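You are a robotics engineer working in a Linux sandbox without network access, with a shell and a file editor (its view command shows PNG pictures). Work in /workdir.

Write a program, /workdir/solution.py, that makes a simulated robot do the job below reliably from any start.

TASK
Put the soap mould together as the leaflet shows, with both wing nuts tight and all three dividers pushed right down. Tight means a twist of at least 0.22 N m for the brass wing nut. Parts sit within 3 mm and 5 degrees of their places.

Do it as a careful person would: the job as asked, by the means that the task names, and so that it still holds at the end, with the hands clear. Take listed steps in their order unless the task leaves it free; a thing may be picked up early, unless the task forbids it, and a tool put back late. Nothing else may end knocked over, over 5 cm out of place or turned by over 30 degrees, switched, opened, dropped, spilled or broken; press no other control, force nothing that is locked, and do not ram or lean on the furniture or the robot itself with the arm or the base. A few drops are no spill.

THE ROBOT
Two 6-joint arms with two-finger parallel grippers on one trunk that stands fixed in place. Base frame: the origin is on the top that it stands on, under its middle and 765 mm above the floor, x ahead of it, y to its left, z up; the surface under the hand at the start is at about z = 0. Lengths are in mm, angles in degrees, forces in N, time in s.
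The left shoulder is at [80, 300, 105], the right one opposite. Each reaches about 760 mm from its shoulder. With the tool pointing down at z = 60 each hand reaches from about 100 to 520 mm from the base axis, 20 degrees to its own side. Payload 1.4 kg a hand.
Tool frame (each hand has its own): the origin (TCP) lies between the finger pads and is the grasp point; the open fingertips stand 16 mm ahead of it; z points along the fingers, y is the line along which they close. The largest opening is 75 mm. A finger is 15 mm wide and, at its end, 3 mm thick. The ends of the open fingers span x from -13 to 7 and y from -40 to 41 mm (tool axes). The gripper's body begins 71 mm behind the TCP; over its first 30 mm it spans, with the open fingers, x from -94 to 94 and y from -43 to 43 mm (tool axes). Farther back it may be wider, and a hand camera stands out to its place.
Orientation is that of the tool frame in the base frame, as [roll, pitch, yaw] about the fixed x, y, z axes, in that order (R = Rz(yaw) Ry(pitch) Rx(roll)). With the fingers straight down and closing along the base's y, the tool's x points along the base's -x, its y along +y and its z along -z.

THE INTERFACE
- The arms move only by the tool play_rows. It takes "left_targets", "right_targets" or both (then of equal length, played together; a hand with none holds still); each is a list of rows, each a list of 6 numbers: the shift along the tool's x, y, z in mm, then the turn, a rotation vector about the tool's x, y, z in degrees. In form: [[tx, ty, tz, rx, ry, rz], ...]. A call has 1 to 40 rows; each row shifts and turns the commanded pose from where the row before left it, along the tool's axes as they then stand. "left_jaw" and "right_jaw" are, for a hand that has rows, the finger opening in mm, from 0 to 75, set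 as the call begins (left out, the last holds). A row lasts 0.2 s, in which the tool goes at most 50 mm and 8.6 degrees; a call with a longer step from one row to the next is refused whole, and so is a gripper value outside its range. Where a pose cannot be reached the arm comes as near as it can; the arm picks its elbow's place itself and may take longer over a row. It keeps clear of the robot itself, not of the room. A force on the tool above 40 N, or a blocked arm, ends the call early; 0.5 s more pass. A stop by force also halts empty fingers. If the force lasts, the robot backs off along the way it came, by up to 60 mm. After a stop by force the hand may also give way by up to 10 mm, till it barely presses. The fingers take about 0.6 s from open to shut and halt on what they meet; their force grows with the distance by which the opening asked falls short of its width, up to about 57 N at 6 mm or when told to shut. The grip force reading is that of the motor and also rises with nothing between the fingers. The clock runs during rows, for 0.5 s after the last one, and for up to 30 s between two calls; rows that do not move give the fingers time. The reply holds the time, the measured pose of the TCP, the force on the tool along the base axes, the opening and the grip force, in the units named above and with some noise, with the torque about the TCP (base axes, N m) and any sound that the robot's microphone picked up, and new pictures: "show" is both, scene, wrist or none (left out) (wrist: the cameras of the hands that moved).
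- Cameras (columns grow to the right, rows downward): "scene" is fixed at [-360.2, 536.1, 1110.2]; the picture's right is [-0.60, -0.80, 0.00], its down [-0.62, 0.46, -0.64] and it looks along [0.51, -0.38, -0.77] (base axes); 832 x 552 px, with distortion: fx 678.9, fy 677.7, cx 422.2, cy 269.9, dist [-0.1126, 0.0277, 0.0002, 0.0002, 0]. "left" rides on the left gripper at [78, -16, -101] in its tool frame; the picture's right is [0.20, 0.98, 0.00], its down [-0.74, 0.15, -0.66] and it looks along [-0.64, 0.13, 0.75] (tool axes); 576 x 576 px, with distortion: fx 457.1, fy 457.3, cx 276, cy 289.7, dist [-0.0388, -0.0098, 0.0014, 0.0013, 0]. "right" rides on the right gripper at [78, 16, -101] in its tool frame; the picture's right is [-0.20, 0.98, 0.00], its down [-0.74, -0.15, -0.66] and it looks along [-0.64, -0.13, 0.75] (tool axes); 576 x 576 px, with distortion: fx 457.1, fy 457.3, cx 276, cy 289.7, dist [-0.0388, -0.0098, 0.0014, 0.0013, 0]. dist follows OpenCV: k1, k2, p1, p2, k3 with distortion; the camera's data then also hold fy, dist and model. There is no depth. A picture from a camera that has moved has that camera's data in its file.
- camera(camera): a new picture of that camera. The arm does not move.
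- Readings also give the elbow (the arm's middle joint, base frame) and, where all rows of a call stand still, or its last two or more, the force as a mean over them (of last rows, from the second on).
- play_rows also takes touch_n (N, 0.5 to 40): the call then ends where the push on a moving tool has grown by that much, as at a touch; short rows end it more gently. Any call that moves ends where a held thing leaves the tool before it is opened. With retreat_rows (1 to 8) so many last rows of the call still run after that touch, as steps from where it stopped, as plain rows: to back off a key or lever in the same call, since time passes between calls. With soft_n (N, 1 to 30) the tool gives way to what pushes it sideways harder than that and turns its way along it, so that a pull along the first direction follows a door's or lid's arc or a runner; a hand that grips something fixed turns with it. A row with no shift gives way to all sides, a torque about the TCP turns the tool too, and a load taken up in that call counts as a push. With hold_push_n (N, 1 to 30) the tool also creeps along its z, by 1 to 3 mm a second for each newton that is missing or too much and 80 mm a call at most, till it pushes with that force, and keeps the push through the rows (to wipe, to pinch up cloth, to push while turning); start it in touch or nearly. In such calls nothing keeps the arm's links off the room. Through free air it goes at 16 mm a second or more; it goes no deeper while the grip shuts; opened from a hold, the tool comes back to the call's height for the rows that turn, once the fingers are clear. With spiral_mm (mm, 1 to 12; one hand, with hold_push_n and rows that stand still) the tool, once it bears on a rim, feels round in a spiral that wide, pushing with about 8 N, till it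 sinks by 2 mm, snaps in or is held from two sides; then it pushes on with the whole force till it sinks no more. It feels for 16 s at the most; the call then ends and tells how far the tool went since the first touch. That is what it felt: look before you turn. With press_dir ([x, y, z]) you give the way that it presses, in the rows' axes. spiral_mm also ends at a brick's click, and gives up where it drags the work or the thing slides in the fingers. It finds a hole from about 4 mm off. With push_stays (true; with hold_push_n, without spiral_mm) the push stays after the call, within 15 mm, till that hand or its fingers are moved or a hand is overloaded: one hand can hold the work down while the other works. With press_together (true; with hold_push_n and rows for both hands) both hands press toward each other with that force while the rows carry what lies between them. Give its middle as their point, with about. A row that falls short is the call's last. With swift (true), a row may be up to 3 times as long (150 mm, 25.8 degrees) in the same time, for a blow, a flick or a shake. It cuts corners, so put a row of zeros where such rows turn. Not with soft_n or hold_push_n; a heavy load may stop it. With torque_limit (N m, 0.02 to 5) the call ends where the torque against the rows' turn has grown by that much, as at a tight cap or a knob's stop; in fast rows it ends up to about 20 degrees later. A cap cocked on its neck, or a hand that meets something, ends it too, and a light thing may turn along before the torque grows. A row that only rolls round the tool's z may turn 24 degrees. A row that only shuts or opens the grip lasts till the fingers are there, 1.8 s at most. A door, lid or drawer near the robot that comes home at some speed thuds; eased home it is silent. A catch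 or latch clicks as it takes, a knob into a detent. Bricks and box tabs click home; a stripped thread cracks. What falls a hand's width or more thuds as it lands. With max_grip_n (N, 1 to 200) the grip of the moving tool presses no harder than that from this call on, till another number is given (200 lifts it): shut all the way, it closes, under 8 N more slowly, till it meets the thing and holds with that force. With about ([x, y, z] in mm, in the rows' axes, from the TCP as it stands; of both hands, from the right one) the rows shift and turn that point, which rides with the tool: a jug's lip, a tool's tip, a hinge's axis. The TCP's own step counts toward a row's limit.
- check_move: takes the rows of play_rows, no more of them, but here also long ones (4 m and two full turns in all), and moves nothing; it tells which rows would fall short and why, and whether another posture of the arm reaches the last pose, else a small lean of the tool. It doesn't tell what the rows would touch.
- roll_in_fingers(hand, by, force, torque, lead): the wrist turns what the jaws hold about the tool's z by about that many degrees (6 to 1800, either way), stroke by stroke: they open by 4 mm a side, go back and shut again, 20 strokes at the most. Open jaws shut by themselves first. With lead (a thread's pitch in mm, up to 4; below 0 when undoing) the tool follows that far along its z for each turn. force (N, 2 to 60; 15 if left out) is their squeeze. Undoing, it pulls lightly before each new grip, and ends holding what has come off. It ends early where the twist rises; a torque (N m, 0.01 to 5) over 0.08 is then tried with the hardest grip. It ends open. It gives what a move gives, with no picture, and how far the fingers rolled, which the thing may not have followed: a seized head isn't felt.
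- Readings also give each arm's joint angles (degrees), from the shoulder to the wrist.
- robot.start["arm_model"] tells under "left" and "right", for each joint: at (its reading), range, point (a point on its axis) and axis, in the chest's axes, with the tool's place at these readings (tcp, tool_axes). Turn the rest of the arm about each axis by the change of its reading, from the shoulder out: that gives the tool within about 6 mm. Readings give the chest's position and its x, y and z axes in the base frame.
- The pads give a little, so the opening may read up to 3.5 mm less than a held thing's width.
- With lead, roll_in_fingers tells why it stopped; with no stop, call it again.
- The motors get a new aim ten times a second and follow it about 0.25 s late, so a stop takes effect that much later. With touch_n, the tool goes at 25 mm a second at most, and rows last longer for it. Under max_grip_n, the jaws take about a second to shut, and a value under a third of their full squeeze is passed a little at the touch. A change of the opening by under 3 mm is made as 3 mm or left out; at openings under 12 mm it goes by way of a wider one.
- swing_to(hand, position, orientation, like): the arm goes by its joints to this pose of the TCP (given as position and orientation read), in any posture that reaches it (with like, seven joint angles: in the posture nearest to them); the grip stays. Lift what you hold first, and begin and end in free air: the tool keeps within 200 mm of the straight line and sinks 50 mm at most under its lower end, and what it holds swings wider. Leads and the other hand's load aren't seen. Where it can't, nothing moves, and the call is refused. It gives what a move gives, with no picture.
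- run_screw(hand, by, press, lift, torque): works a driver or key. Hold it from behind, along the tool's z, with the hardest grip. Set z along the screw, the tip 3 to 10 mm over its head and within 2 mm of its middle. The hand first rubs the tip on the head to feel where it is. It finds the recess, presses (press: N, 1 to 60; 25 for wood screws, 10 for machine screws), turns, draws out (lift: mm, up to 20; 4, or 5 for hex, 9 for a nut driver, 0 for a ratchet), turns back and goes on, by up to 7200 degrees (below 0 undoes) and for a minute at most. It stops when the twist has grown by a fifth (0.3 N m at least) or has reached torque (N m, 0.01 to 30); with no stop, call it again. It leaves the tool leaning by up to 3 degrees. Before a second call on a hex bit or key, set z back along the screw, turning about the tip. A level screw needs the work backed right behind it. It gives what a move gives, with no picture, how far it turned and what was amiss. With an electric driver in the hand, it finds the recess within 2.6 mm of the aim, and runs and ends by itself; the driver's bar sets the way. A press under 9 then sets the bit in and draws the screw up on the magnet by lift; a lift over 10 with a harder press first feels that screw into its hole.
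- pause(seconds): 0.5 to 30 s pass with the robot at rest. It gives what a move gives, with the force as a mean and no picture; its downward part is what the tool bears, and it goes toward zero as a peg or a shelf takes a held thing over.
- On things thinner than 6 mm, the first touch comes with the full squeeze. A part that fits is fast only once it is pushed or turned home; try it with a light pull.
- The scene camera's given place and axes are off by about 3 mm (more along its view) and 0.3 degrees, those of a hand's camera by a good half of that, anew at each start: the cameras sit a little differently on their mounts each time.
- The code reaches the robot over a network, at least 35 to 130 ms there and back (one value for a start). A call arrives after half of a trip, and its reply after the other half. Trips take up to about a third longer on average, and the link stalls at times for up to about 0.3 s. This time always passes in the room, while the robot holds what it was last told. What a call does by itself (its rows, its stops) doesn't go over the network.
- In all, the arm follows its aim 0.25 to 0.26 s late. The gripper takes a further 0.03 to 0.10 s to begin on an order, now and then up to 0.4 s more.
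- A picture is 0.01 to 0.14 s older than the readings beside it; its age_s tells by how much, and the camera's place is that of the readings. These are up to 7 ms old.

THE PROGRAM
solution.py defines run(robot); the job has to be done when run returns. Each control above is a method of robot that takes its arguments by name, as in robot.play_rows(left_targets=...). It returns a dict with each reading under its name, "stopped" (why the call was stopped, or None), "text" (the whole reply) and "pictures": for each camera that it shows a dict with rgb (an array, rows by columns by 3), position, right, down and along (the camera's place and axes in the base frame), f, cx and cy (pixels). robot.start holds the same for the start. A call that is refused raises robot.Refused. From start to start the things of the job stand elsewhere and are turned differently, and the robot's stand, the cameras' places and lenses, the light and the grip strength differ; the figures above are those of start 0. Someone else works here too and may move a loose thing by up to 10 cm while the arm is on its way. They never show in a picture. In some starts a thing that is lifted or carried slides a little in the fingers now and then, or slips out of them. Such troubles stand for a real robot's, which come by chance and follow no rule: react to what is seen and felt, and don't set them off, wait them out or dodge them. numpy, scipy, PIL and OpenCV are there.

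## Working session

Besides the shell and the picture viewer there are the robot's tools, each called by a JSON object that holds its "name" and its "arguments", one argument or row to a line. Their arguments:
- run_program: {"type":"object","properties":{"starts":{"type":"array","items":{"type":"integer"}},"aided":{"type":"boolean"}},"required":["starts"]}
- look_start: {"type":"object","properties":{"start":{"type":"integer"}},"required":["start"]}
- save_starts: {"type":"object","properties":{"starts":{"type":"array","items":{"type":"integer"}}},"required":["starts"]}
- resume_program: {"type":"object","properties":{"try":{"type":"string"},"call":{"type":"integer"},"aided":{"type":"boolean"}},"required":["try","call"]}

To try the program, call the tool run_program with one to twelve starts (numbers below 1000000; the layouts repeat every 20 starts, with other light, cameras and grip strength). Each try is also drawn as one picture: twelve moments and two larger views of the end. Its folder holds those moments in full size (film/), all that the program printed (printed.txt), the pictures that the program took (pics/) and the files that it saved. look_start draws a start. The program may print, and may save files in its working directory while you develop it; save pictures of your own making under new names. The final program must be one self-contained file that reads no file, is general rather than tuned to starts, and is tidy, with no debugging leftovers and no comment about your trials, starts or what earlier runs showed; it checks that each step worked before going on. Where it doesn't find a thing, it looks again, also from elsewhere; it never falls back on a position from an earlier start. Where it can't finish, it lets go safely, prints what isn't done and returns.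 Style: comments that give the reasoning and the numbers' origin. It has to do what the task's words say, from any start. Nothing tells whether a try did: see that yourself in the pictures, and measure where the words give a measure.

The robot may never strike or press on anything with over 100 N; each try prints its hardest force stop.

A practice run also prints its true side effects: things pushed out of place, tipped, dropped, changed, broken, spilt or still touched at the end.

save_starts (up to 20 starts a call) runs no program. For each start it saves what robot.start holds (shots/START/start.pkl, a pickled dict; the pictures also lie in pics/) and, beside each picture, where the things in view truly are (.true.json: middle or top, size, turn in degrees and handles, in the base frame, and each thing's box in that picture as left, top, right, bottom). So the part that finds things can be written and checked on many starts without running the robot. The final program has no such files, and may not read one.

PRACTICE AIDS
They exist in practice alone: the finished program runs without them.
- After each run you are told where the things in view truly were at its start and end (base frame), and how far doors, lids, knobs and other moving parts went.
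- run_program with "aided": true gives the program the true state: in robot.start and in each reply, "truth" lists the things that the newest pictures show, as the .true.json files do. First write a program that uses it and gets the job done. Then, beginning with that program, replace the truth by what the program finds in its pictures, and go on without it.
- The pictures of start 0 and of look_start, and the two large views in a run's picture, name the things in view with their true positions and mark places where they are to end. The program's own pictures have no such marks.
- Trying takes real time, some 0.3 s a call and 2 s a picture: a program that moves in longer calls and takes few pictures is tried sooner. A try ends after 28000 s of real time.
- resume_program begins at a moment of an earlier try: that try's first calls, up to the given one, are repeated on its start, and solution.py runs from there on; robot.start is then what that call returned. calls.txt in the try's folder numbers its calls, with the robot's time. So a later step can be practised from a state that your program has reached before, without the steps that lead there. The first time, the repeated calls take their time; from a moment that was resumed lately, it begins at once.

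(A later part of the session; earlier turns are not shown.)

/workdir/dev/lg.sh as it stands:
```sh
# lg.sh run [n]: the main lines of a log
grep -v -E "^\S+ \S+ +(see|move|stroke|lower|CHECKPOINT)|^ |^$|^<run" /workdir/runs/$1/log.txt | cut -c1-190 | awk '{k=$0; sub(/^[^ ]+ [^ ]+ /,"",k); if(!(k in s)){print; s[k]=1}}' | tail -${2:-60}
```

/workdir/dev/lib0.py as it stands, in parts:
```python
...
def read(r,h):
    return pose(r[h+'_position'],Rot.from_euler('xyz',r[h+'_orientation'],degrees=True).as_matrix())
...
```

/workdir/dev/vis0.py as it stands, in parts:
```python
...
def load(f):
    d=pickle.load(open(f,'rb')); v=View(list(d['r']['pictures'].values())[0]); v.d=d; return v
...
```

{"name": "run_program", "arguments": {
  "starts": [1,2,3,4,5,6,7,8],
  "aided": true
}}

```text
start 1: the program ran to its end; ended at 149 s after 155 calls; force stops 0; side effects: none; picture: runs/018_start1/film.png
truly, at the start (base frame, mm): soap mould base middle [318.0, 54.0, 46.0], turned -90.0 degrees; soap mould side middle [357.0, 398.0, 38.0], turned -1.0 degrees; soap mould end middle [387.0, -165.0, 36.0], turned -90.0 degrees; short soap divider middle [286.0, -305.0, 42.0], turned 0.0 degrees; soap mould side middle [356.0, 328.0, 38.0], turned -1.0 degrees; soap mould end middle [387.0, -235.0, 36.0], turned -90.0 degrees; short soap divider middle [411.0, -305.0, 42.0], turned 0.0 degrees; long soap divider middle [356.0, 258.0, 42.0], turned -1.0 degrees; brass wing nut middle [226.0, -175.0, 17.0], turned -88.0 degrees; brass wing nut middle [218.0, -264.0, 17.0], turned 167.0 degrees; left soap mould parts board middle [356.0, 328.0, 12.0], turned -91.0 degrees; right soap mould parts board middle [347.0, -227.0, 12.0], turned -90.0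 degrees; soap mould leaflet middle [593.0, 45.0, 133.0], turned -90.0 degrees; nativity scene ground middle [345.0, 378.0, -209.0], turned 0.0 degrees
truly, at the end (base frame, mm): soap mould base middle [318.0, 54.0, 46.0], turned -90.0 degrees; soap mould side middle [234.0, 55.0, 26.0], turned -91.0 degrees; soap mould end middle [387.0, -165.0, 36.0], turned -90.0 degrees; short soap divider middle [286.0, -305.0, 42.0], turned 0.0 degrees; soap mould side middle [369.0, 53.0, 46.0], turned -90.0 degrees; soap mould end middle [387.0, -235.0, 36.0], turned -90.0 degrees; short soap divider middle [411.0, -305.0, 42.0], turned 0.0 degrees; long soap divider middle [356.0, 258.0, 42.0], turned -1.0 degrees; right soap mould parts board middle [347.0, -227.0, 12.0], turned -90.0 degrees; left soap mould parts board middle [356.0, 328.0, 12.0], turned -91.0 degrees
Traceback (most recent call last):
  File "solution.py", line 2176, in run
    else: job.run()
          ~~~~~~~^^
  File "solution.py", line 2093, in run
    self.assemble()
    ~~~~~~~~~~~~~^^
  File "solution.py", line 2076, in assemble
    raise Trouble(f"the {step[0]} can't be fitted")
<run_path>.Trouble: the side can't be fitted

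start 2: the program ran to its end; ended at 890 s after 665 calls; force stops 0; side effects: none; picture: runs/018_start2/film.png
truly, at the start (base frame, mm): soap mould base middle [308.0, 56.0, 46.0], turned -90.0 degrees; soap mould side middle [336.0, 406.0, 38.0], turned 0.0 degrees; soap mould end middle [373.0, -152.0, 36.0], turned -87.0 degrees; short soap divider middle [282.0, -297.0, 42.0], turned 3.0 degrees; soap mould side middle [336.0, 336.0, 38.0], turned 0.0 degrees; soap mould end middle [378.0, -222.0, 36.0], turned -87.0 degrees; short soap divider middle [407.0, -290.0, 42.0], turned 3.0 degrees; long soap divider middle [337.0, 266.0, 42.0], turned 0.0 degrees; brass wing nut middle [238.0, -157.0, 20.0], turned -87.0 degrees; brass wing nut middle [212.0, -254.0, 17.0], turned -36.0 degrees; left soap mould parts board middle [336.0, 336.0, 12.0], turned -90.0 degrees; right soap mould parts board middle [337.0, -216.0, 12.0], turned -87.0 degrees; soap mould leaflet middle [578.0, 57.0, 133.0], turned -89.0 degrees
truly, at the end (base frame, mm): soap mould base middle [309.0, 57.0, 46.0], turned -92.0 degrees; soap mould side middle [360.0, 56.0, 46.0], turned -92.0 degrees; soap mould end middle [312.0, 169.0, 48.0], turned 88.0 degrees; short soap divider middle [308.0, 26.0, 54.0], turned -1.0 degrees; soap mould side middle [258.0, 59.0, 46.0], turned -92.0 degrees; soap mould end middle [305.0, -55.0, 48.0], turned -92.0 degrees; short soap divider middle [310.0, 88.0, 54.0], turned -2.0 degrees; long soap divider middle [309.0, 57.0, 54.0], turned -92.0 degrees; brass wing nut middle [305.0, -65.0, 87.0], turned -170.0 degrees; brass wing nut middle [312.0, 179.0, 87.0], turned -152.0 degrees; left soap mould parts board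 middle [336.0, 336.0, 12.0], turned -90.0 degrees; right soap mould parts board middle [337.0, -216.0, 12.0], turned -87.0 degrees; soap mould leaflet middle [578.0, 57.0, 133.0], turned -89.0 degrees

start 3: the program ran to its end; ended at 231 s after 195 calls; force stops 0; side effects: none; picture: runs/018_start3/film.png
truly, at the start (base frame, mm): soap mould base middle [266.0, 25.0, 46.0], turned -90.0 degrees; soap mould side middle [302.0, 372.0, 38.0], turned 1.0 degrees; soap mould end middle [335.0, -170.0, 36.0], turned -85.0 degrees; short soap divider middle [224.0, -333.0, 42.0], turned 0.0 degrees; soap mould side middle [304.0, 302.0, 38.0], turned 1.0 degrees; soap mould end middle [324.0, -264.0, 36.0], turned -90.0 degrees; short soap divider middle [349.0, -334.0, 42.0], turned 0.0 degrees; long soap divider middle [305.0, 232.0, 42.0], turned 1.0 degrees; brass wing nut middle [178.0, -157.0, 17.0], turned 118.0 degrees; brass wing nut middle [209.0, -283.0, 17.0], turned -95.0 degrees; left soap mould parts board middle [303.0, 302.0, 12.0], turned -89.0 degrees; right soap mould parts board middle [285.0, -255.0, 12.0], turned -90.0 degrees; soap mould leaflet middle [549.0, 27.0, 133.0], turned -88.0 degrees
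truly, at the end (base frame, mm): soap mould base middle [266.0, 25.0, 46.0], turned -90.0 degrees; soap mould side middle [317.0, 25.0, 46.0], turned -90.0 degrees; soap mould end middle [335.0, -170.0, 36.0], turned -85.0 degrees; short soap divider middle [224.0, -333.0, 42.0], turned 0.0 degrees; soap mould side middle [380.0, 30.0, 18.0], turned -83.0 degrees; soap mould end middle [324.0, -264.0, 36.0], turned -90.0 degrees; short soap divider middle [349.0, -334.0, 42.0], turned 0.0 degrees; long soap divider middle [305.0, 232.0, 42.0], turned 1.0 degrees; brass wing nut middle [178.0, -157.0, 17.0], turned 118.0 degrees; brass wing nut middle [209.0, -283.0, 17.0], turned -95.0 degrees; soap mould leaflet middle [549.0, 27.0, 133.0], turned -88.0 degrees; right soap mould parts board middle [285.0, -255.0, 12.0], turned -90.0 degrees; left soap mould parts board middle [303.0, 302.0, 12.0], turned -89.0 degrees
Traceback (most recent call last):
  File "solution.py", line 2176, in run
    else: job.run()
          ~~~~~~~^^
  File "solution.py", line 2093, in run
    self.assemble()
    ~~~~~~~~~~~~~^^
  File "solution.py", line 2076, in assemble
    raise Trouble(f"the {step[0]} can't be fitted")
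<run_path>.Trouble: the side can't be fitted

start 4: the program ran to its end; ended at 423 s after 461 calls; force stops 0; side effects: mould nut is still touched; picture: runs/018_start4/film.png
truly, at the start (base frame, mm): soap mould base middle [307.0, 28.0, 46.0], turned -94.0 degrees; soap mould side middle [364.0, 375.0, 38.0], turned -4.0 degrees; soap mould end middle [359.0, -195.0, 36.0], turned -94.0 degrees; short soap divider middle [249.0, -327.0, 42.0], turned -4.0 degrees; soap mould side middle [358.0, 305.0, 38.0], turned -4.0 degrees; soap mould end middle [354.0, -265.0, 36.0], turned -94.0 degrees; short soap divider middle [373.0, -336.0, 42.0], turned -4.0 degrees; long soap divider middle [353.0, 235.0, 42.0], turned -4.0 degrees; brass wing nut middle [211.0, -150.0, 17.0], turned -59.0 degrees; brass wing nut middle [197.0, -288.0, 17.0], turned -171.0 degrees; left soap mould parts board middle [358.0, 305.0, 12.0], turned -94.0 degrees; right soap mould parts board middle [315.0, -253.0, 12.0], turned -94.0 degrees; soap mould leaflet middle [576.0, 7.0, 133.0], turned -93.0 degrees
truly, at the end (base frame, mm): soap mould base middle [306.0, 31.0, 46.0], turned -90.0 degrees; soap mould side middle [255.0, 32.0, 46.0], turned -90.0 degrees; soap mould end middle [306.0, -81.0, 48.0], turned -90.0 degrees; short soap divider middle [249.0, -327.0, 42.0], turned -4.0 degrees; soap mould side middle [357.0, 31.0, 46.0], turned -90.0 degrees; soap mould end middle [306.0, 144.0, 48.0], turned 90.0 degrees; short soap divider middle [373.0, -336.0, 42.0], turned -4.0 degrees; long soap divider middle [353.0, 235.0, 42.0], turned -4.0 degrees; brass wing nut middle [203.0, -150.0, 17.0], turned -65.0 degrees; brass wing nut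 middle [306.0, -91.0, 95.0], turned 107.0 degrees; right soap mould parts board middle [314.0, -254.0, 12.0], turned -94.0 degrees; soap mould leaflet middle [576.0, 7.0, 133.0], turned -93.0 degrees; left soap mould parts board middle [358.0, 305.0, 12.0], turned -94.0 degrees
Traceback (most recent call last):
  File "solution.py", line 2176, in run
    else: job.run()
          ~~~~~~~^^
  File "solution.py", line 2093, in run
    self.assemble()
    ~~~~~~~~~~~~~^^
  File "solution.py", line 2076, in assemble
    raise Trouble(f"the {step[0]} can't be fitted")
<run_path>.Trouble: the nut can't be fitted

start 5: the program ran to its end; ended at 501 s after 385 calls; force stops 1, the hardest at 65 N; side effects: none; picture: runs/018_start5/film.png
truly, at the start (base frame, mm): soap mould base middle [309.0, -4.0, 46.0], turned -98.0 degrees; soap mould side middle [426.0, 327.0, 38.0], turned -9.0 degrees; soap mould end middle [347.0, -230.0, 36.0], turned -98.0 degrees; short soap divider middle [229.0, -354.0, 42.0], turned -8.0 degrees; soap mould side middle [415.0, 258.0, 38.0], turned -9.0 degrees; soap mould end middle [337.0, -300.0, 36.0], turned -98.0 degrees; short soap divider middle [352.0, -372.0, 42.0], turned -8.0 degrees; long soap divider middle [403.0, 189.0, 42.0], turned -9.0 degrees; brass wing nut middle [171.0, -197.0, 17.0], turned -159.0 degrees; brass wing nut middle [195.0, -275.0, 17.0], turned -117.0 degrees; left soap mould parts board middle [415.0, 258.0, 12.0], turned -99.0 degrees; right soap mould parts board middle [299.0, -286.0, 12.0], turned -98.0 degrees; soap mould leaflet middle [606.0, -58.0, 133.0], turned -98.0 degrees
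truly, at the end (base frame, mm): soap mould base middle [312.0, -7.0, 46.0], turned -97.0 degrees; soap mould side middle [262.0, -1.0, 47.0], turned -97.0 degrees; soap mould end middle [327.0, 104.0, 49.0], turned 83.0 degrees; short soap divider middle [229.0, -354.0, 42.0], turned -8.0 degrees; soap mould side middle [363.0, -14.0, 47.0], turned -97.0 degrees; soap mould end middle [299.0, -119.0, 48.0], turned -97.0 degrees; short soap divider middle [352.0, -372.0, 42.0], turned -8.0 degrees; long soap divider middle [403.0, 189.0, 42.0], turned -9.0 degrees; brass wing nut middle [297.0, -128.0, 87.0], turned -130.0 degrees; brass wing nut middle [195.0, -273.0, 17.0], turned -117.0 degrees; right soap mould parts board middle [299.0, -286.0, 12.0], turned -98.0 degrees; left soap mould parts board middle [415.0, 258.0, 12.0], turned -99.0 degrees; soap mould leaflet middle [606.0, -58.0, 133.0], turned -98.0 degrees
Traceback (most recent call last):
  File "solution.py", line 2176, in run
    else: job.run()
          ~~~~~~~^^
  File "solution.py", line 2093, in run
    self.assemble()
    ~~~~~~~~~~~~~^^
  File "solution.py", line 2076, in assemble
    raise Trouble(f"the {step[0]} can't be fitted")
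<run_path>.Trouble: the nut can't be fitted

start 6: the program ran to its end; ended at 347 s after 319 calls; force stops 0; side effects: mould nut is still touched; picture: runs/018_start6/film.png
truly, at the start (base frame, mm): soap mould base middle [251.0, 83.0, 46.0], turned -83.0 degrees; soap mould side middle [261.0, 432.0, 38.0], turned 2.0 degrees; soap mould end middle [319.0, -135.0, 36.0], turned -88.0 degrees; soap mould side middle [263.0, 362.0, 38.0], turned 2.0 degrees; soap mould end middle [322.0, -205.0, 36.0], turned -88.0 degrees; short soap divider middle [349.0, -274.0, 42.0], turned 2.0 degrees; long soap divider middle [266.0, 292.0, 42.0], turned 2.0 degrees; brass wing nut middle [151.0, -113.0, 16.0], turned 103.0 degrees; brass wing nut middle [203.0, -198.0, 17.0], turned -62.0 degrees; left soap mould parts board middle [263.0, 362.0, 12.0], turned -88.0 degrees; right soap mould parts board middle [281.0, -198.0, 12.0], turned -88.0 degrees; soap mould leaflet middle [512.0, 90.0, 133.0], turned -87.0 degrees
truly, at the end (base frame, mm): soap mould base middle [251.0, 83.0, 46.0], turned -83.0 degrees; soap mould side middle [302.0, 89.0, 46.0], turned -83.0 degrees; soap mould end middle [265.0, -28.0, 48.0], turned -83.0 degrees; short soap divider middle [224.0, -278.0, 42.0], turned 2.0 degrees; soap mould side middle [201.0, 77.0, 46.0], turned -83.0 degrees; soap mould end middle [239.0, 194.0, 48.0], turned 97.0 degrees; short soap divider middle [349.0, -274.0, 42.0], turned 2.0 degrees; long soap divider middle [266.0, 292.0, 42.0], turned 2.0 degrees; brass wing nut middle [260.0, -400.0, 9.0], turned -2.0 degrees; brass wing nut middle [205.0, -201.0, 54.0], turned -61.0 degrees; right soap mould parts board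 middle [281.0, -198.0, 12.0], turned -88.0 degrees; left soap mould parts board middle [263.0, 362.0, 12.0], turned -88.0 degrees; soap mould leaflet middle [512.0, 90.0, 133.0], turned -87.0 degrees
Traceback (most recent call last):
  File "solution.py", line 2176, in run
    else: job.run()
          ~~~~~~~^^
  File "solution.py", line 2093, in run
    self.assemble()
    ~~~~~~~~~~~~~^^
  File "solution.py", line 2076, in assemble
    raise Trouble(f"the {step[0]} can't be fitted")
<run_path>.Trouble: the nut can't be fitted

start 7: the program ran to its end; ended at 556 s after 418 calls; force stops 0; side effects: none; picture: runs/018_start7/film.png
truly, at the start (base frame, mm): soap mould base middle [306.0, 66.0, 46.0], turned -93.0 degrees; soap mould side middle [384.0, 412.0, 38.0], turned -5.0 degrees; soap mould end middle [364.0, -157.0, 36.0], turned -93.0 degrees; short soap divider middle [257.0, -290.0, 42.0], turned -3.0 degrees; soap mould side middle [378.0, 342.0, 38.0], turned -5.0 degrees; soap mould end middle [360.0, -226.0, 36.0], turned -93.0 degrees; short soap divider middle [382.0, -297.0, 42.0], turned -3.0 degrees; long soap divider middle [372.0, 272.0, 42.0], turned -5.0 degrees; brass wing nut middle [195.0, -134.0, 16.0], turned 44.0 degrees; left soap mould parts board middle [378.0, 342.0, 12.0], turned -95.0 degrees; right soap mould parts board middle [321.0, -216.0, 12.0], turned -93.0 degrees; soap mould leaflet middle [594.0, 43.0, 133.0], turned -94.0 degrees
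truly, at the end (base frame, mm): soap mould base middle [307.0, 65.0, 46.0], turned -93.0 degrees; soap mould side middle [358.0, 62.0, 47.0], turned -93.0 degrees; soap mould end middle [313.0, 177.0, 49.0], turned 87.0 degrees; short soap divider middle [257.0, -291.0, 42.0], turned -3.0 degrees; soap mould side middle [256.0, 67.0, 47.0], turned -93.0 degrees; soap mould end middle [302.0, -48.0, 48.0], turned -93.0 degrees; short soap divider middle [382.0, -297.0, 42.0], turned -3.0 degrees; long soap divider middle [372.0, 272.0, 42.0], turned -5.0 degrees; brass wing nut middle [301.0, -57.0, 87.0], turned -18.0 degrees; brass wing nut middle [214.0, -240.0, 17.0], turned -108.0 degrees; right soap mould parts board middle [321.0, -216.0, 12.0], turned -93.0 degrees; soap mould leaflet middle [594.0, 43.0, 133.0], turned -94.0 degrees; left soap mould parts board middle [378.0, 342.0, 12.0], turned -95.0 degrees
Traceback (most recent call last):
  File "solution.py", line 2176, in run
    else: job.run()
          ~~~~~~~^^
  File "solution.py", line 2093, in run
    self.assemble()
    ~~~~~~~~~~~~~^^
  File "solution.py", line 2076, in assemble
    raise Trouble(f"the {step[0]} can't be fitted")
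<run_path>.Trouble: the nut can't be fitted

start 8: the program ran to its end; ended at 1365 s after 1161 calls; force stops 0; side effects: none; picture: runs/018_start8/film.png
truly, at the start (base frame, mm): soap mould base middle [293.0, 47.0, 46.0], turned -85.0 degrees; soap mould side middle [306.0, 393.0, 38.0], turned 5.0 degrees; soap mould end middle [380.0, -165.0, 36.0], turned -85.0 degrees; short soap divider middle [292.0, -312.0, 42.0], turned 5.0 degrees; soap mould side middle [311.0, 324.0, 38.0], turned 5.0 degrees; soap mould end middle [386.0, -235.0, 36.0], turned -85.0 degrees; short soap divider middle [416.0, -302.0, 42.0], turned 5.0 degrees; long soap divider middle [317.0, 254.0, 42.0], turned 5.0 degrees; brass wing nut middle [239.0, -251.0, 17.0], turned -108.0 degrees; right soap mould parts board middle [345.0, -230.0, 12.0], turned -85.0 degrees; left soap mould parts board middle [311.0, 324.0, 12.0], turned -85.0 degrees; soap mould leaflet middle [573.0, 64.0, 133.0], turned -84.0 degrees
truly, at the end (base frame, mm): soap mould base middle [330.0, 76.0, 50.0], turned -58.0 degrees; soap mould side middle [287.0, 49.0, 49.0], turned -58.0 degrees; soap mould end middle [271.0, 171.0, 55.0], turned 122.0 degrees; short soap divider middle [292.0, -312.0, 42.0], turned 5.0 degrees; soap mould side middle [373.0, 103.0, 51.0], turned -58.0 degrees; soap mould end middle [390.0, -19.0, 49.0], turned -58.0 degrees; short soap divider middle [416.0, -302.0, 42.0], turned 5.0 degrees; long soap divider middle [317.0, 254.0, 42.0], turned 5.0 degrees; brass wing nut middle [265.0, 179.0, 94.0], turned -73.0 degrees; brass wing nut middle [395.0, -28.0, 88.0], turned 180.0 degrees; right soap mould parts board middle [345.0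, -230.0, 12.0], turned -85.0 degrees; left soap mould parts board middle [311.0, 324.0, 12.0], turned -85.0 degrees; soap mould leaflet middle [573.0, 64.0, 133.0], turned -84.0 degrees
Traceback (most recent call last):
  File "solution.py", line 2176, in run
    else: job.run()
          ~~~~~~~^^
  File "solution.py", line 2093, in run
    self.assemble()
    ~~~~~~~~~~~~~^^
  File "solution.py", line 2076, in assemble
    raise Trouble(f"the {step[0]} can't be fitted")
<run_path>.Trouble: the nut can't be fitted
```

```bash
cd /workdir; grep -H -E "STOPPED|MOVED|TROUBLE|END|KEY" runs/018_start*/log.txt | sed 's/runs.018_start//; s/.log.txt//' | cut -c1-170 | awk '{k=$0; sub(/:[^ ]+ [^ ]+ /,"",k); if(k!=p){print}; p=k}'
```

```text
1:119 102s MOVED soap mould side [369.0, 53.0, 46.0] -90.00 -> [234.0, 55.0, 26.0] -91.00 90
1:119 102s STOPPED stopped in row 23 (left hand): the held thing left the tool; the commanded pose is now the measured one
1:119 102s TROUBLE the side slipped from the fingers
1:139 135s TROUBLE no way to bring the side to its place
1:155 149s END real 233s
2:335 430s STOPPED stopped in row 24 (right hand): the torque grew by the amount asked; the commanded pose is now the measured one
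2:352 454s TROUBLE the right arm finds no free way
2:488 705s STOPPED stopped in row 7 (left hand): the torque grew by the amount asked; the commanded pose is now the measured one
2:612 835s KEY the right forearm leant on something, up to 4 N 
2:613 837s KEY the right forearm leant on something, up to 7 N 
2:614 838s KEY the right forearm leant on something, up to 5 N 
2:665 890s END real 1571s
3:104 112s STOPPED stopped in row 22 (left hand): the held thing left the tool; the commanded pose is now the measured one
3:104 112s TROUBLE the side slipped from the fingers
3:105 113s MOVED soap mould side [327.0, 25.0, 50.0] -89.00 -> [380.0, 30.0, 18.0] -83.00 105
3:177 213s TROUBLE no way to bring the side to its place
3:195 230s END real 350s
4:66 59s STOPPED stopped in row 6 (left hand): the held thing left the tool; the commanded pose is now the measured one
4:66 59s TROUBLE the side slipped from the fingers
4:256 264s TROUBLE the left arm finds no free way
4:274 294s MOVED brass wing nut [212.0, -153.0, 17.0] -59.00 -> [203.0, -153.0, 17.0] -68.00 91
4:395 342s TROUBLE the fingers miss the nut's wings
4:398 348s MOVED soap mould end [298.0, -84.0, 48.0] -94.00 -> [306.0, -81.0, 48.0] -90.00 0
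4:398 348s MOVED soap mould side [357.0, 25.0, 46.0] -94.00 -> [357.0, 31.0, 46.0] -90.00 0
4:398 348s MOVED soap mould end [315.0, 141.0, 48.0] 86.00 -> [306.0, 144.0, 48.0] 90.00 0
4:407 358s TROUBLE the fingers miss the nut's wings
4:461 422s END real 637s
5:237 224s TROUBLE the left arm finds no free way
5:307 297s STOPPED stopped in row 11 (right hand): the force on the tool passed its limit at 65 N (the readings are from after the stop); the commanded pose is now the me
5:307 297s KEY stops so far 1, the hardest at 65 N
5:307 297s TROUBLE the right arm was stopped: stopped in row 11 (right hand): the force on the tool passed its limit at 65 N (the readings are from after the stop); the c
5:308 298s KEY stops so far 1, the hardest at 65 N
5:359 449s STOPPED stopped in row 17 (right hand): the torque grew by the amount asked; the commanded pose is now the measured one
5:359 449s KEY stops so far 1, the hardest at 65 N
5:367 460s TROUBLE no way to bring the nut to its place
5:368 464s KEY stops so far 1, the hardest at 65 N
5:369 465s TROUBLE no way to bring the nut to its place
5:370 469s KEY stops so far 1, the hardest at 65 N
5:371 470s TROUBLE no way to bring the nut to its place
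5:372 473s KEY stops so far 1, the hardest at 65 N
5:373 474s TROUBLE no way to bring the nut to its place
5:374 478s KEY stops so far 1, the hardest at 65 N
5:375 479s TROUBLE no way to bring the nut to its place
5:376 482s KEY stops so far 1, the hardest at 65 N
5:377 483s TROUBLE no way to bring the nut to its place
5:378 487s KEY stops so far 1, the hardest at 65 N
5:379 488s TROUBLE no way to bring the nut to its place
5:380 491s KEY stops so far 1, the hardest at 65 N
5:381 492s TROUBLE no way to bring the nut to its place
5:382 496s KEY stops so far 1, the hardest at 65 N
5:383 497s TROUBLE no way to bring the nut to its place
5:384 500s KEY stops so far 1, the hardest at 65 N
5:385 501s TROUBLE no way to bring the nut to its place
5:385 501s END real 784s
6:145 129s STOPPED stopped in row 5 (right hand): the held thing left the tool; the commanded pose is now the measured one
6:145 129s TROUBLE the end slipped from the fingers
6:311 319s TROUBLE no way to bring the nut to its place
6:319 347s END real 595s
7:249 245s TROUBLE the left arm finds no free way
7:256 257s KEY the left forearm leant on something, up to 15 N 
7:264 264s TROUBLE the grip on the nut is 0.0 mm wide
7:394 509s STOPPED stopped in row 5 (right hand): the torque grew by the amount asked; the commanded pose is now the measured one
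7:400 517s TROUBLE no way to bring the nut to its place
7:418 556s END real 881s
8:42 36s MOVED brass wing nut [224.0, -187.0, 17.0] 31.00 -> [275.0, -197.0, 16.0] -80.00 117
8:366 467s STOPPED stopped in row 5 (right hand): the torque grew by the amount asked; the commanded pose is now the measured one
8:499 702s TROUBLE the fingers miss the nut's wings
8:515 728s STOPPED stopped in row 4 (left hand): the torque grew by the amount asked; the commanded pose is now the measured one
8:518 733s STOPPED stopped in row 5 (left hand): the held thing left the tool; the commanded pose is now the measured one
8:521 738s MOVED soap mould base [297.0, 48.0, 46.0] -87.00 -> [287.0, 44.0, 46.0] -92.00 0
8:521 738s MOVED soap mould side [246.0, 45.0, 46.0] -87.00 -> [236.0, 46.0, 46.0] -92.00 0
8:521 738s MOVED soap mould side [348.0, 50.0, 46.0] -87.00 -> [338.0, 42.0, 46.0] -92.00 0
8:521 738s MOVED soap mould end [303.0, -65.0, 48.0] -87.00 -> [283.0, -69.0, 48.0] -92.00 1
8:521 738s MOVED brass wing nut [303.0, -74.0, 87.0] 150.00 -> [282.0, -78.0, 87.0] 145.00 0
8:522 740s MOVED soap mould base [287.0, 44.0, 46.0] -92.00 -> [278.0, 43.0, 46.0] -96.00 0
8:522 740s MOVED soap mould side [236.0, 46.0, 46.0] -92.00 -> [228.0, 48.0, 46.0] -96.00 0
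8:522 740s MOVED soap mould side [338.0, 42.0, 46.0] -92.00 -> [329.0, 38.0, 46.0] -96.00 0
8:522 740s MOVED soap mould end [283.0, -69.0, 48.0] -92.00 -> [267.0, -69.0, 48.0] -96.00 1
8:522 740s MOVED brass wing nut [282.0, -78.0, 87.0] 145.00 -> [266.0, -78.0, 87.0] 142.00 0
8:525 746s TROUBLE the fingers miss the nut's wings
8:584 798s MOVED soap mould base [278.0, 44.0, 46.0] -96.00 -> [284.0, 48.0, 62.0] -98.00 8
8:584 798s MOVED soap mould side [227.0, 49.0, 46.0] -96.00 -> [234.0, 55.0, 62.0] -98.00 8
8:584 798s MOVED soap mould side [329.0, 38.0, 46.0] -96.00 -> [335.0, 40.0, 62.0] -98.00 8
8:584 798s MOVED soap mould end [267.0, -69.0, 48.0] -96.00 -> [269.0, -63.0, 49.0] -98.00 9
8:591 801s MOVED soap mould base [284.0, 48.0, 62.0] -98.00 -> [282.0, 48.0, 46.0] -78.00 0
8:591 801s MOVED soap mould side [234.0, 55.0, 62.0] -98.00 -> [233.0, 37.0, 46.0] -78.00 0
8:591 801s MOVED soap mould end [300.0, 158.0, 79.0] 82.00 -> [259.0, 158.0, 48.0] 102.00 2
8:591 801s MOVED soap mould side [335.0, 40.0, 62.0] -98.00 -> [332.0, 59.0, 46.0] -78.00 0
8:591 801s MOVED soap mould end [269.0, -63.0, 49.0] -98.00 -> [307.0, -62.0, 48.0] -78.00 1
8:591 801s MOVED brass wing nut [301.0, 162.0, 119.0] -122.00 -> [257.0, 168.0, 87.0] -99.00 0
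8:591 801s STOPPED stopped in row 9 (left hand): the held thing left the tool; the commanded pose is now the measured one
8:591 801s TROUBLE the nut slipped from the fingers
8:743 952s TROUBLE the nut is lost
8:1135 1344s MOVED soap mould base [282.0, 48.0, 46.0] -78.00 -> [285.0, 54.0, 63.0] -79.00 8
8:1135 1344s MOVED soap mould side [233.0, 37.0, 46.0] -78.00 -> [235.0, 45.0, 63.0] -79.00 8
8:1135 1344s MOVED soap mould side [332.0, 59.0, 46.0] -78.00 -> [335.0, 64.0, 63.0] -79.00 8
8:1135 1344s MOVED soap mould end [307.0, -62.0, 48.0] -78.00 -> [306.0, -56.0, 49.0] -79.00 9
8:1142 1348s MOVED soap mould base [285.0, 54.0, 63.0] -79.00 -> [312.0, 73.0, 62.0] -51.00 7
8:1142 1348s MOVED soap mould side [235.0, 45.0, 63.0] -79.00 -> [273.0, 40.0, 62.0] -50.00 7
8:1142 1348s MOVED soap mould side [335.0, 64.0, 63.0] -79.00 -> [352.0, 105.0, 62.0] -50.00 7
8:1142 1348s MOVED soap mould end [306.0, -56.0, 49.0] -79.00 -> [384.0, -13.0, 49.0] -51.00 9
8:1149 1355s TROUBLE the base isn't where it was
8:1161 1365s MOVED soap mould base [313.0, 73.0, 61.0] -51.00 -> [330.0, 76.0, 50.0] -58.00 2
8:1161 1365s MOVED soap mould side [274.0, 40.0, 61.0] -51.00 -> [287.0, 49.0, 49.0] -58.00 2
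8:1161 1365s MOVED soap mould end [243.0, 159.0, 77.0] 129.00 -> [271.0, 171.0, 55.0] 122.00 1
8:1161 1365s MOVED soap mould side [353.0, 105.0, 61.0] -51.00 -> [373.0, 103.0, 51.0] -58.00 2
8:1161 1365s MOVED soap mould end [384.0, -14.0, 49.0] -51.00 -> [390.0, -19.0, 49.0] -58.00 3
8:1161 1365s MOVED brass wing nut [240.0, 163.0, 117.0] -66.00 -> [265.0, 179.0, 94.0] -73.00 1
8:1161 1365s STOPPED stopped in row 4 (left hand): the held thing left the tool; the commanded pose is now the measured one
8:1161 1365s TROUBLE the nut slipped from the fingers
8:1161 1365s END real 2201s
```

```bash
cd /workdir && cat > /tmp/a.py <<'E'
exec(open('/workdir/dev/env.py').read())
for s,c in ((1,119),(3,104),(4,66),(6,145)):
    R=pickle.load(open(f'runs/018_start{s}/replies.pkl','rb'))
    for n,nm,k,r in R:
        if c-6<=n<=c and nm=='play_rows':
            h=list(k)[0].split('_')[0]
            print(s,n,h,len(list(k.values())[0]),r['time_s'],r[h+'_position'],r[h+'_opening'],r[h+'_grip_force'],r[h+'_force'],[ (a,r[a]) for a in r if 'sound' in a or 'hear' in a])
    print([r['text'][-400:] for n,nm,k,r in R if n==c] if s==1 else '')
E
python3 /tmp/a.py; for s in 1 3; do bash dev/lg.sh 018_start$s 14; done; ls runs/018_start1/*.jpg | tail -4;  ls runs/018_start3/*.jpg | tail -16
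```

```text
1 114 right 12 95.4 [383.5, -327.8, 234.3] 74.9 0.1 [-3.9, 0.6, -5.0] []
1 119 left 23 101.5 [271.7, 61.2, 88.2] 0.0 37.0 [-0.4, 1.5, -0.8] []
["ht_opening: 74.9\nright_grip_force: 0.0\nright_joint angles: [-4.9, 2.3, 0.0, 77.8, 74.6, 90.2, 0.1]\nright_elbow: [90.9, -302.9, 369.0]\nleft joints allow a turn about the tool's z of: [80.0, -160.0]\nchest position: [-0.1, -0.1, 105.0]\nchest axes: [[1.0, 0.0, 0.0], [0.0, 1.0, 0.0], [0.0, 0.0, 1.0]]\nstopped in row 23 (left hand): the held thing left the tool; the commanded pose is now the measured one"]
3 104 left 22 112.2 [320.6, 36.2, 95.9] 0.0 39.7 [4.4, -3.3, 0.9] []

4 60 left 5 52.3 [360.7, 307.1, 104.3] 30.1 0.0 [-0.4, 0.2, 1.1] []
4 62 left 4 54.3 [359.3, 306.2, 75.5] 30.1 0.0 [0.4, 0.8, 2.1] []
4 64 left 4 56.1 [359.8, 305.6, 63.2] 30.1 0.1 [-1.6, 0.8, 0.6] []
4 65 left 1 57.2 [359.8, 305.7, 63.2] 11.5 50.5 [-3.0, 0.4, 1.1] []
4 66 left 6 59.0 [360.6, 305.3, 101.1] 0.0 37.7 [0.4, 1.1, -2.1] []

6 139 right 7 122.8 [315.1, -147.3, 104.7] 47.2 0.1 [-3.2, -1.1, -1.2] []
6 141 right 4 124.7 [316.3, -147.9, 76.7] 47.2 0.1 [-0.4, 0.3, 1.9] []
6 143 right 4 126.4 [316.6, -149.0, 64.6] 47.2 0.0 [-0.4, 0.8, 1.9] []
6 144 right 1 127.3 [316.2, -149.4, 64.2] 28.1 57.2 [0.4, 0.5, 2.6] []
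6 145 right 5 128.7 [316.7, -149.4, 100.1] 0.0 43.4 [-0.6, -1.2, -1.8] []

98 80s carry side left 0.00 True [-2.0 0.0 55.0 0.0 180.0 0.0] [274.5 52.1 15.7 -0.1 0.0 -90.7]
109 90s gripped [-1.0 -0.4 -0.6 0.2 -0.1 0.0] 11.50
111 92s held 0.00 True [-1.0 0.1 55.8 -0.0 179.9 -0.6] [274.5 52.1 15.7 -0.1 0.0 -90.7]
119 102s MOVED soap mould side [369.0, 53.0, 46.0] -90.00 -> [234.0, 55.0, 26.0] -91.00 90
119 102s STOPPED stopped in row 23 (left hand): the held thing left the tool; the commanded pose is now the measured one
119 102s TROUBLE the side slipped from the fingers
125 107s   find? side [274.3 53.3 20.0] [244.1 53.3 23.5] 92.55 (7.32 0.70 0.10)
129 116s   find? side [244.1 53.3 23.5] [219.2 114.8 30.1] 2.82 (33.09 0.58 0.10)
133 124s   find? side [219.2 114.8 30.1] [240.8 54.7 23.6] 93.59 (23.30 0.85 0.10)
139 135s found side [240.7 53.2 26.8] 89.52
139 135s carry side left inf True [-7.3 0.0 51.6 0.0 140.0 0.0] [274.1 52.4 15.7 -0.0 0.0 89.4]
139 135s TROUBLE no way to bring the side to its place
155 149s Traceback (most recent call last):
155 149s END real 233s
121 140s   find? side [386.1 37.5 5.3] [413.7 74.2 30.2] 172.48 (22.22 0.55 0.10)
132 161s   find? side [320.6 25.8 20.0] [344.3 60.9 48.8] 2.88 (24.31 0.70 0.10)
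136 169s   find? side [344.3 60.9 48.8] [384.8 30.3 7.9] 88.37 (21.20 0.65 0.10)
140 179s found side [382.6 31.9 9.4] 97.40
140 179s carry side left 0.10 True [-2.8 0.0 54.8 0.0 175.0 0.0] [320.3 24.5 15.8 0.0 0.0 -89.8]
149 189s gripped [0.8 -0.7 -0.3 -0.0 0.0 -0.2] 11.40
151 190s held 0.02 True [-3.6 0.0 55.3 -0.3 175.0 -0.4] [320.3 24.5 15.8 0.0 0.0 -89.8]
162 201s hover [0.5 0.2 18.3 -0.1 0.1 0.2] in hand [0.7 0.2 55.4 0.3 -175.4 0.1]
168 206s down? [0.4 0.0 0.1 0.0 -0.0 0.1]
173 211s seated [0.2 0.0 0.1 0.0 0.1 0.1] 0
177 213s carry side left inf True [-7.3 0.0 51.6 0.0 140.0 0.0] [217.9 24.9 15.6 0.0 -0.0 90.2]
177 213s TROUBLE no way to bring the side to its place
195 230s Traceback (most recent call last):
195 230s END real 350s
runs/018_start1/o0111_left.jpg
runs/018_start1/o0129_left.jpg
runs/018_start1/o0133_left.jpg
runs/018_start1/o0139_left.jpg
runs/018_start3/o0121_left.jpg
runs/018_start3/o0124_left.jpg
runs/018_start3/o0128_left.jpg
runs/018_start3/o0132_left.jpg
runs/018_start3/o0136_left.jpg
runs/018_start3/o0140_left.jpg
runs/018_start3/o0145_left.jpg
runs/018_start3/o0147_left.jpg
runs/018_start3/o0151_left.jpg
runs/018_start3/o0158_left.jpg
runs/018_start3/o0162_right.jpg
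runs/018_start3/o0167_right.jpg
runs/018_start3/o0168_left.jpg
runs/018_start3/o0172_left.jpg
runs/018_start3/o0173_right.jpg
runs/018_start3/o0177_left.jpg
```

```bash
cd /workdir && grep -E "stroke|arc|tight" runs/018_start2/log.txt | cut -c1-100; echo; awk '$1>=470 && $1<=530' runs/018_start8/log.txt | grep -v -E "move|CHECK" | cut -c1-150
```

```text
287 281s arc 8.72 7.00 125.00
295 292s   stroke 73.99 6.37 7.04 44.50 [3.2 2.0 4.0] 0.05
298 303s   stroke 180.13 6.37 6.42 44.50 [-0.7 -0.3 0.8] 0.10
302 315s   stroke 180.23 5.22 5.87 44.50 [4.6 3.5 5.7] 0.07
305 326s   stroke 180.02 4.93 5.24 44.50 [3.4 1.7 4.3] 0.06
308 338s   stroke 179.89 4.13 4.62 44.50 [2.7 1.6 4.2] 0.08
312 350s   stroke 180.07 3.73 4.15 44.50 [4.6 3.1 5.2] 0.06
315 361s   stroke 179.90 2.90 3.52 44.50 [1.4 1.0 1.3] 0.05
318 372s   stroke 179.88 2.54 2.90 44.50 [4.1 3.1 4.3] 0.06
322 384s   stroke 180.20 1.59 2.19 44.50 [2.0 0.3 3.6] 0.01
325 395s   stroke 179.84 1.18 1.56 44.50 [3.7 1.3 2.7] 0.03
328 407s   stroke 180.10 0.82 0.94 44.50 [2.3 1.1 4.4] 0.08
332 418s   stroke 180.16 -0.02 0.20 44.50 [3.0 0.9 4.2] 0.07
335 430s   stroke 175.18 -1.03 -0.41 44.50 [-3.4 -1.8 0.8] -0.02
336 431s   stroke 2.86 -0.99 -0.01 44.50 [-3.5 -5.5 -0.2] 0.26
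339 438s   stroke 12.86 -0.38 -0.04 44.50 [-0.7 -3.0 0.2] 0.35
340 439s   stroke 1.62 -0.42 -0.01 44.50 [-0.1 -1.8 1.9] 0.33
341 440s   stroke 3.86 -0.51 -0.01 44.50 [-3.5 -4.8 0.1] 0.45
342 442s   stroke -0.91 -0.45 0.00 44.50 [4.4 3.1 5.1] 0.44
345 446s tight 0.35 (-79.46 0.26)
433 539s arc 11.45 0.00 40.00
445 559s   stroke 38.56 6.62 6.88 44.50 [0.8 -1.7 3.9] 0.07
448 570s   stroke 180.23 6.04 6.25 44.50 [3.1 -2.5 2.7] 0.14
452 582s   stroke 179.79 5.46 5.77 44.50 [2.6 -1.3 0.9] 0.08
455 593s   stroke 180.19 5.69 5.15 44.50 [1.5 -2.0 4.1] 0.07
458 604s   stroke 179.21 4.70 4.53 44.50 [-0.3 -0.6 3.1] 0.08
462 616s   stroke 180.96 4.61 3.95 44.50 [2.6 -2.1 4.0] 0.09
465 627s   stroke 180.17 3.51 3.32 44.50 [-0.3 -2.8 4.3] 0.06
468 639s   stroke 179.79 2.57 2.70 44.50 [0.6 -1.9 4.4] 0.05
472 650s   stroke 180.29 2.11 2.03 44.50 [1.4 -2.0 4.0] 0.05
475 662s   stroke 180.00 1.30 1.41 44.50 [1.9 -3.5 3.9] 0.08
478 673s   stroke 180.19 1.12 0.78 44.50 [2.2 -3.0 4.2] 0.09
482 685s   stroke 179.76 0.65 0.20 44.50 [2.3 -3.7 4.8] 0.09
485 696s   stroke 179.79 -0.31 -0.42 44.50 [0.3 -3.5 4.8] 0.09
488 705s   stroke 47.45 -0.57 -0.16 44.50 [2.9 0.0 1.0] -0.13
489 706s   stroke 17.80 -1.26 -0.06 44.50 [-1.4 3.4 4.4] 0.32
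490 708s   stroke 7.97 -1.31 -0.03 44.50 [-0.5 3.1 3.9] 0.32
491 709s   stroke 7.44 -1.35 -0.03 44.50 [3.9 -1.3 8.0] 0.40
492 710s   stroke -0.91 -1.30 0.00 44.50 [0.1 -0.1 5.4] 0.40
493 712s   stroke -0.90 -1.42 0.01 44.50 [1.0 -0.8 6.2] 0.37
494 713s   stroke 0.70 -1.44 0.00 44.50 [1.4 -1.7 6.5] 0.40
495 714s   stroke -1.28 -1.47 0.01 44.50 [1.2 -1.8 7.2] 0.39
496 715s   stroke -1.48 -1.32 0.01 44.50 [-0.1 0.5 4.7] 0.48
499 720s tight 0.34 (119.99 0.00)

470 609s   stroke 179.60 4.65 4.64 44.50 [-0.7 0.3 4.5] 0.08
472 613s     see left 0.1/0.06 ba:14/0.49 le:120/0.75 si:16/0.75 si:11/0.73 en:58/0.76 lo:57/0.82 *nu:72/0.73
474 620s   stroke 180.58 4.39 4.16 44.50 [1.1 -1.2 5.1] 0.06
477 632s   stroke 180.10 3.30 3.53 44.50 [2.8 -1.0 3.5] 0.03
480 643s   stroke 179.29 3.21 2.91 44.50 [-1.5 2.6 0.8] 0.03
482 647s     see left 0.1/0.07 ba:23/0.53 le:117/0.76 si:15/0.76 si:11/0.70 en:58/0.76 lo:57/0.77 *nu:71/0.70
484 655s   stroke 179.87 2.17 2.38 44.60 [0.8 0.3 0.5] 0.08
487 666s   stroke 180.30 2.17 1.76 44.50 [3.1 0.2 0.2] 0.07
490 677s   stroke 179.99 0.71 1.13 44.60 [2.6 -0.1 0.1] 0.09
492 681s     see left 0.1/0.06 ba:24/0.49 le:115/0.75 si:15/0.77 si:11/0.71 en:58/0.72 lo:50/0.80 *nu:69/0.69
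494 689s   stroke 179.51 1.03 0.48 44.50 [1.9 1.1 0.5] 0.07
497 698s   stroke 88.00 0.94 0.17 44.70 [1.5 1.5 0.4] 0.05
499 702s TROUBLE the fingers miss the nut's wings
504 708s arc 11.59 0.00 35.00
508 710s     see left 0.5/0.09 ba:25/0.28 le:137/0.80 si:23/0.21 si:16/0.04 en:63/0.14 lo:64/0.80 *nu:57/0.13
512 721s   stroke 91.90 -1.02 -0.15 44.30 [-1.5 1.9 2.0] 0.17
515 728s STOPPED stopped in row 4 (left hand): the torque grew by the amount asked; the commanded pose is now the measured one
515 728s   stroke 19.72 -1.41 -0.07 44.60 [3.1 -0.2 2.4] -0.10
516 730s   stroke 17.40 -1.80 -0.06 44.60 [-3.1 4.7 0.1] 0.34
517 732s   stroke 16.18 -1.96 -0.06 44.30 [-0.4 2.9 -0.1] 0.36
518 733s STOPPED stopped in row 5 (left hand): the held thing left the tool; the commanded pose is now the measured one
518 733s   stroke 17.39 -2.13 -0.06 26.30 [-0.4 0.1 0.3] -0.24
519 735s   stroke 38.72 -1.76 -0.13 16.60 [5.0 -1.5 0.2] 0.19
520 737s   stroke 36.44 -1.60 -0.13 16.60 [5.8 -1.3 0.4] 0.34
521 738s MOVED soap mould base [297.0, 48.0, 46.0] -87.00 -> [287.0, 44.0, 46.0] -92.00 0
521 738s MOVED soap mould side [246.0, 45.0, 46.0] -87.00 -> [236.0, 46.0, 46.0] -92.00 0
521 738s MOVED soap mould side [348.0, 50.0, 46.0] -87.00 -> [338.0, 42.0, 46.0] -92.00 0
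521 738s MOVED soap mould end [303.0, -65.0, 48.0] -87.00 -> [283.0, -69.0, 48.0] -92.00 1
521 738s MOVED brass wing nut [303.0, -74.0, 87.0] 150.00 -> [282.0, -78.0, 87.0] 145.00 0
521 738s   stroke 17.60 -1.71 -0.06 16.60 [5.8 -4.6 0.7] 0.41
522 740s MOVED soap mould base [287.0, 44.0, 46.0] -92.00 -> [278.0, 43.0, 46.0] -96.00 0
522 740s MOVED soap mould side [236.0, 46.0, 46.0] -92.00 -> [228.0, 48.0, 46.0] -96.00 0
522 740s MOVED soap mould side [338.0, 42.0, 46.0] -92.00 -> [329.0, 38.0, 46.0] -96.00 0
522 740s MOVED soap mould end [283.0, -69.0, 48.0] -92.00 -> [267.0, -69.0, 48.0] -96.00 1
522 740s MOVED brass wing nut [282.0, -78.0, 87.0] 145.00 -> [266.0, -78.0, 87.0] 142.00 0
522 740s   stroke 3.11 -1.99 -0.01 16.60 [1.5 -3.2 0.2] 0.44
524 744s     see left 0.2/0.05 ba:24/0.14 le:117/0.75 si:16/0.05 si:10/0.01 en:60/0.19 lo:50/0.77 *nu:62/0.11
525 746s TROUBLE the fingers miss the nut's wings
```

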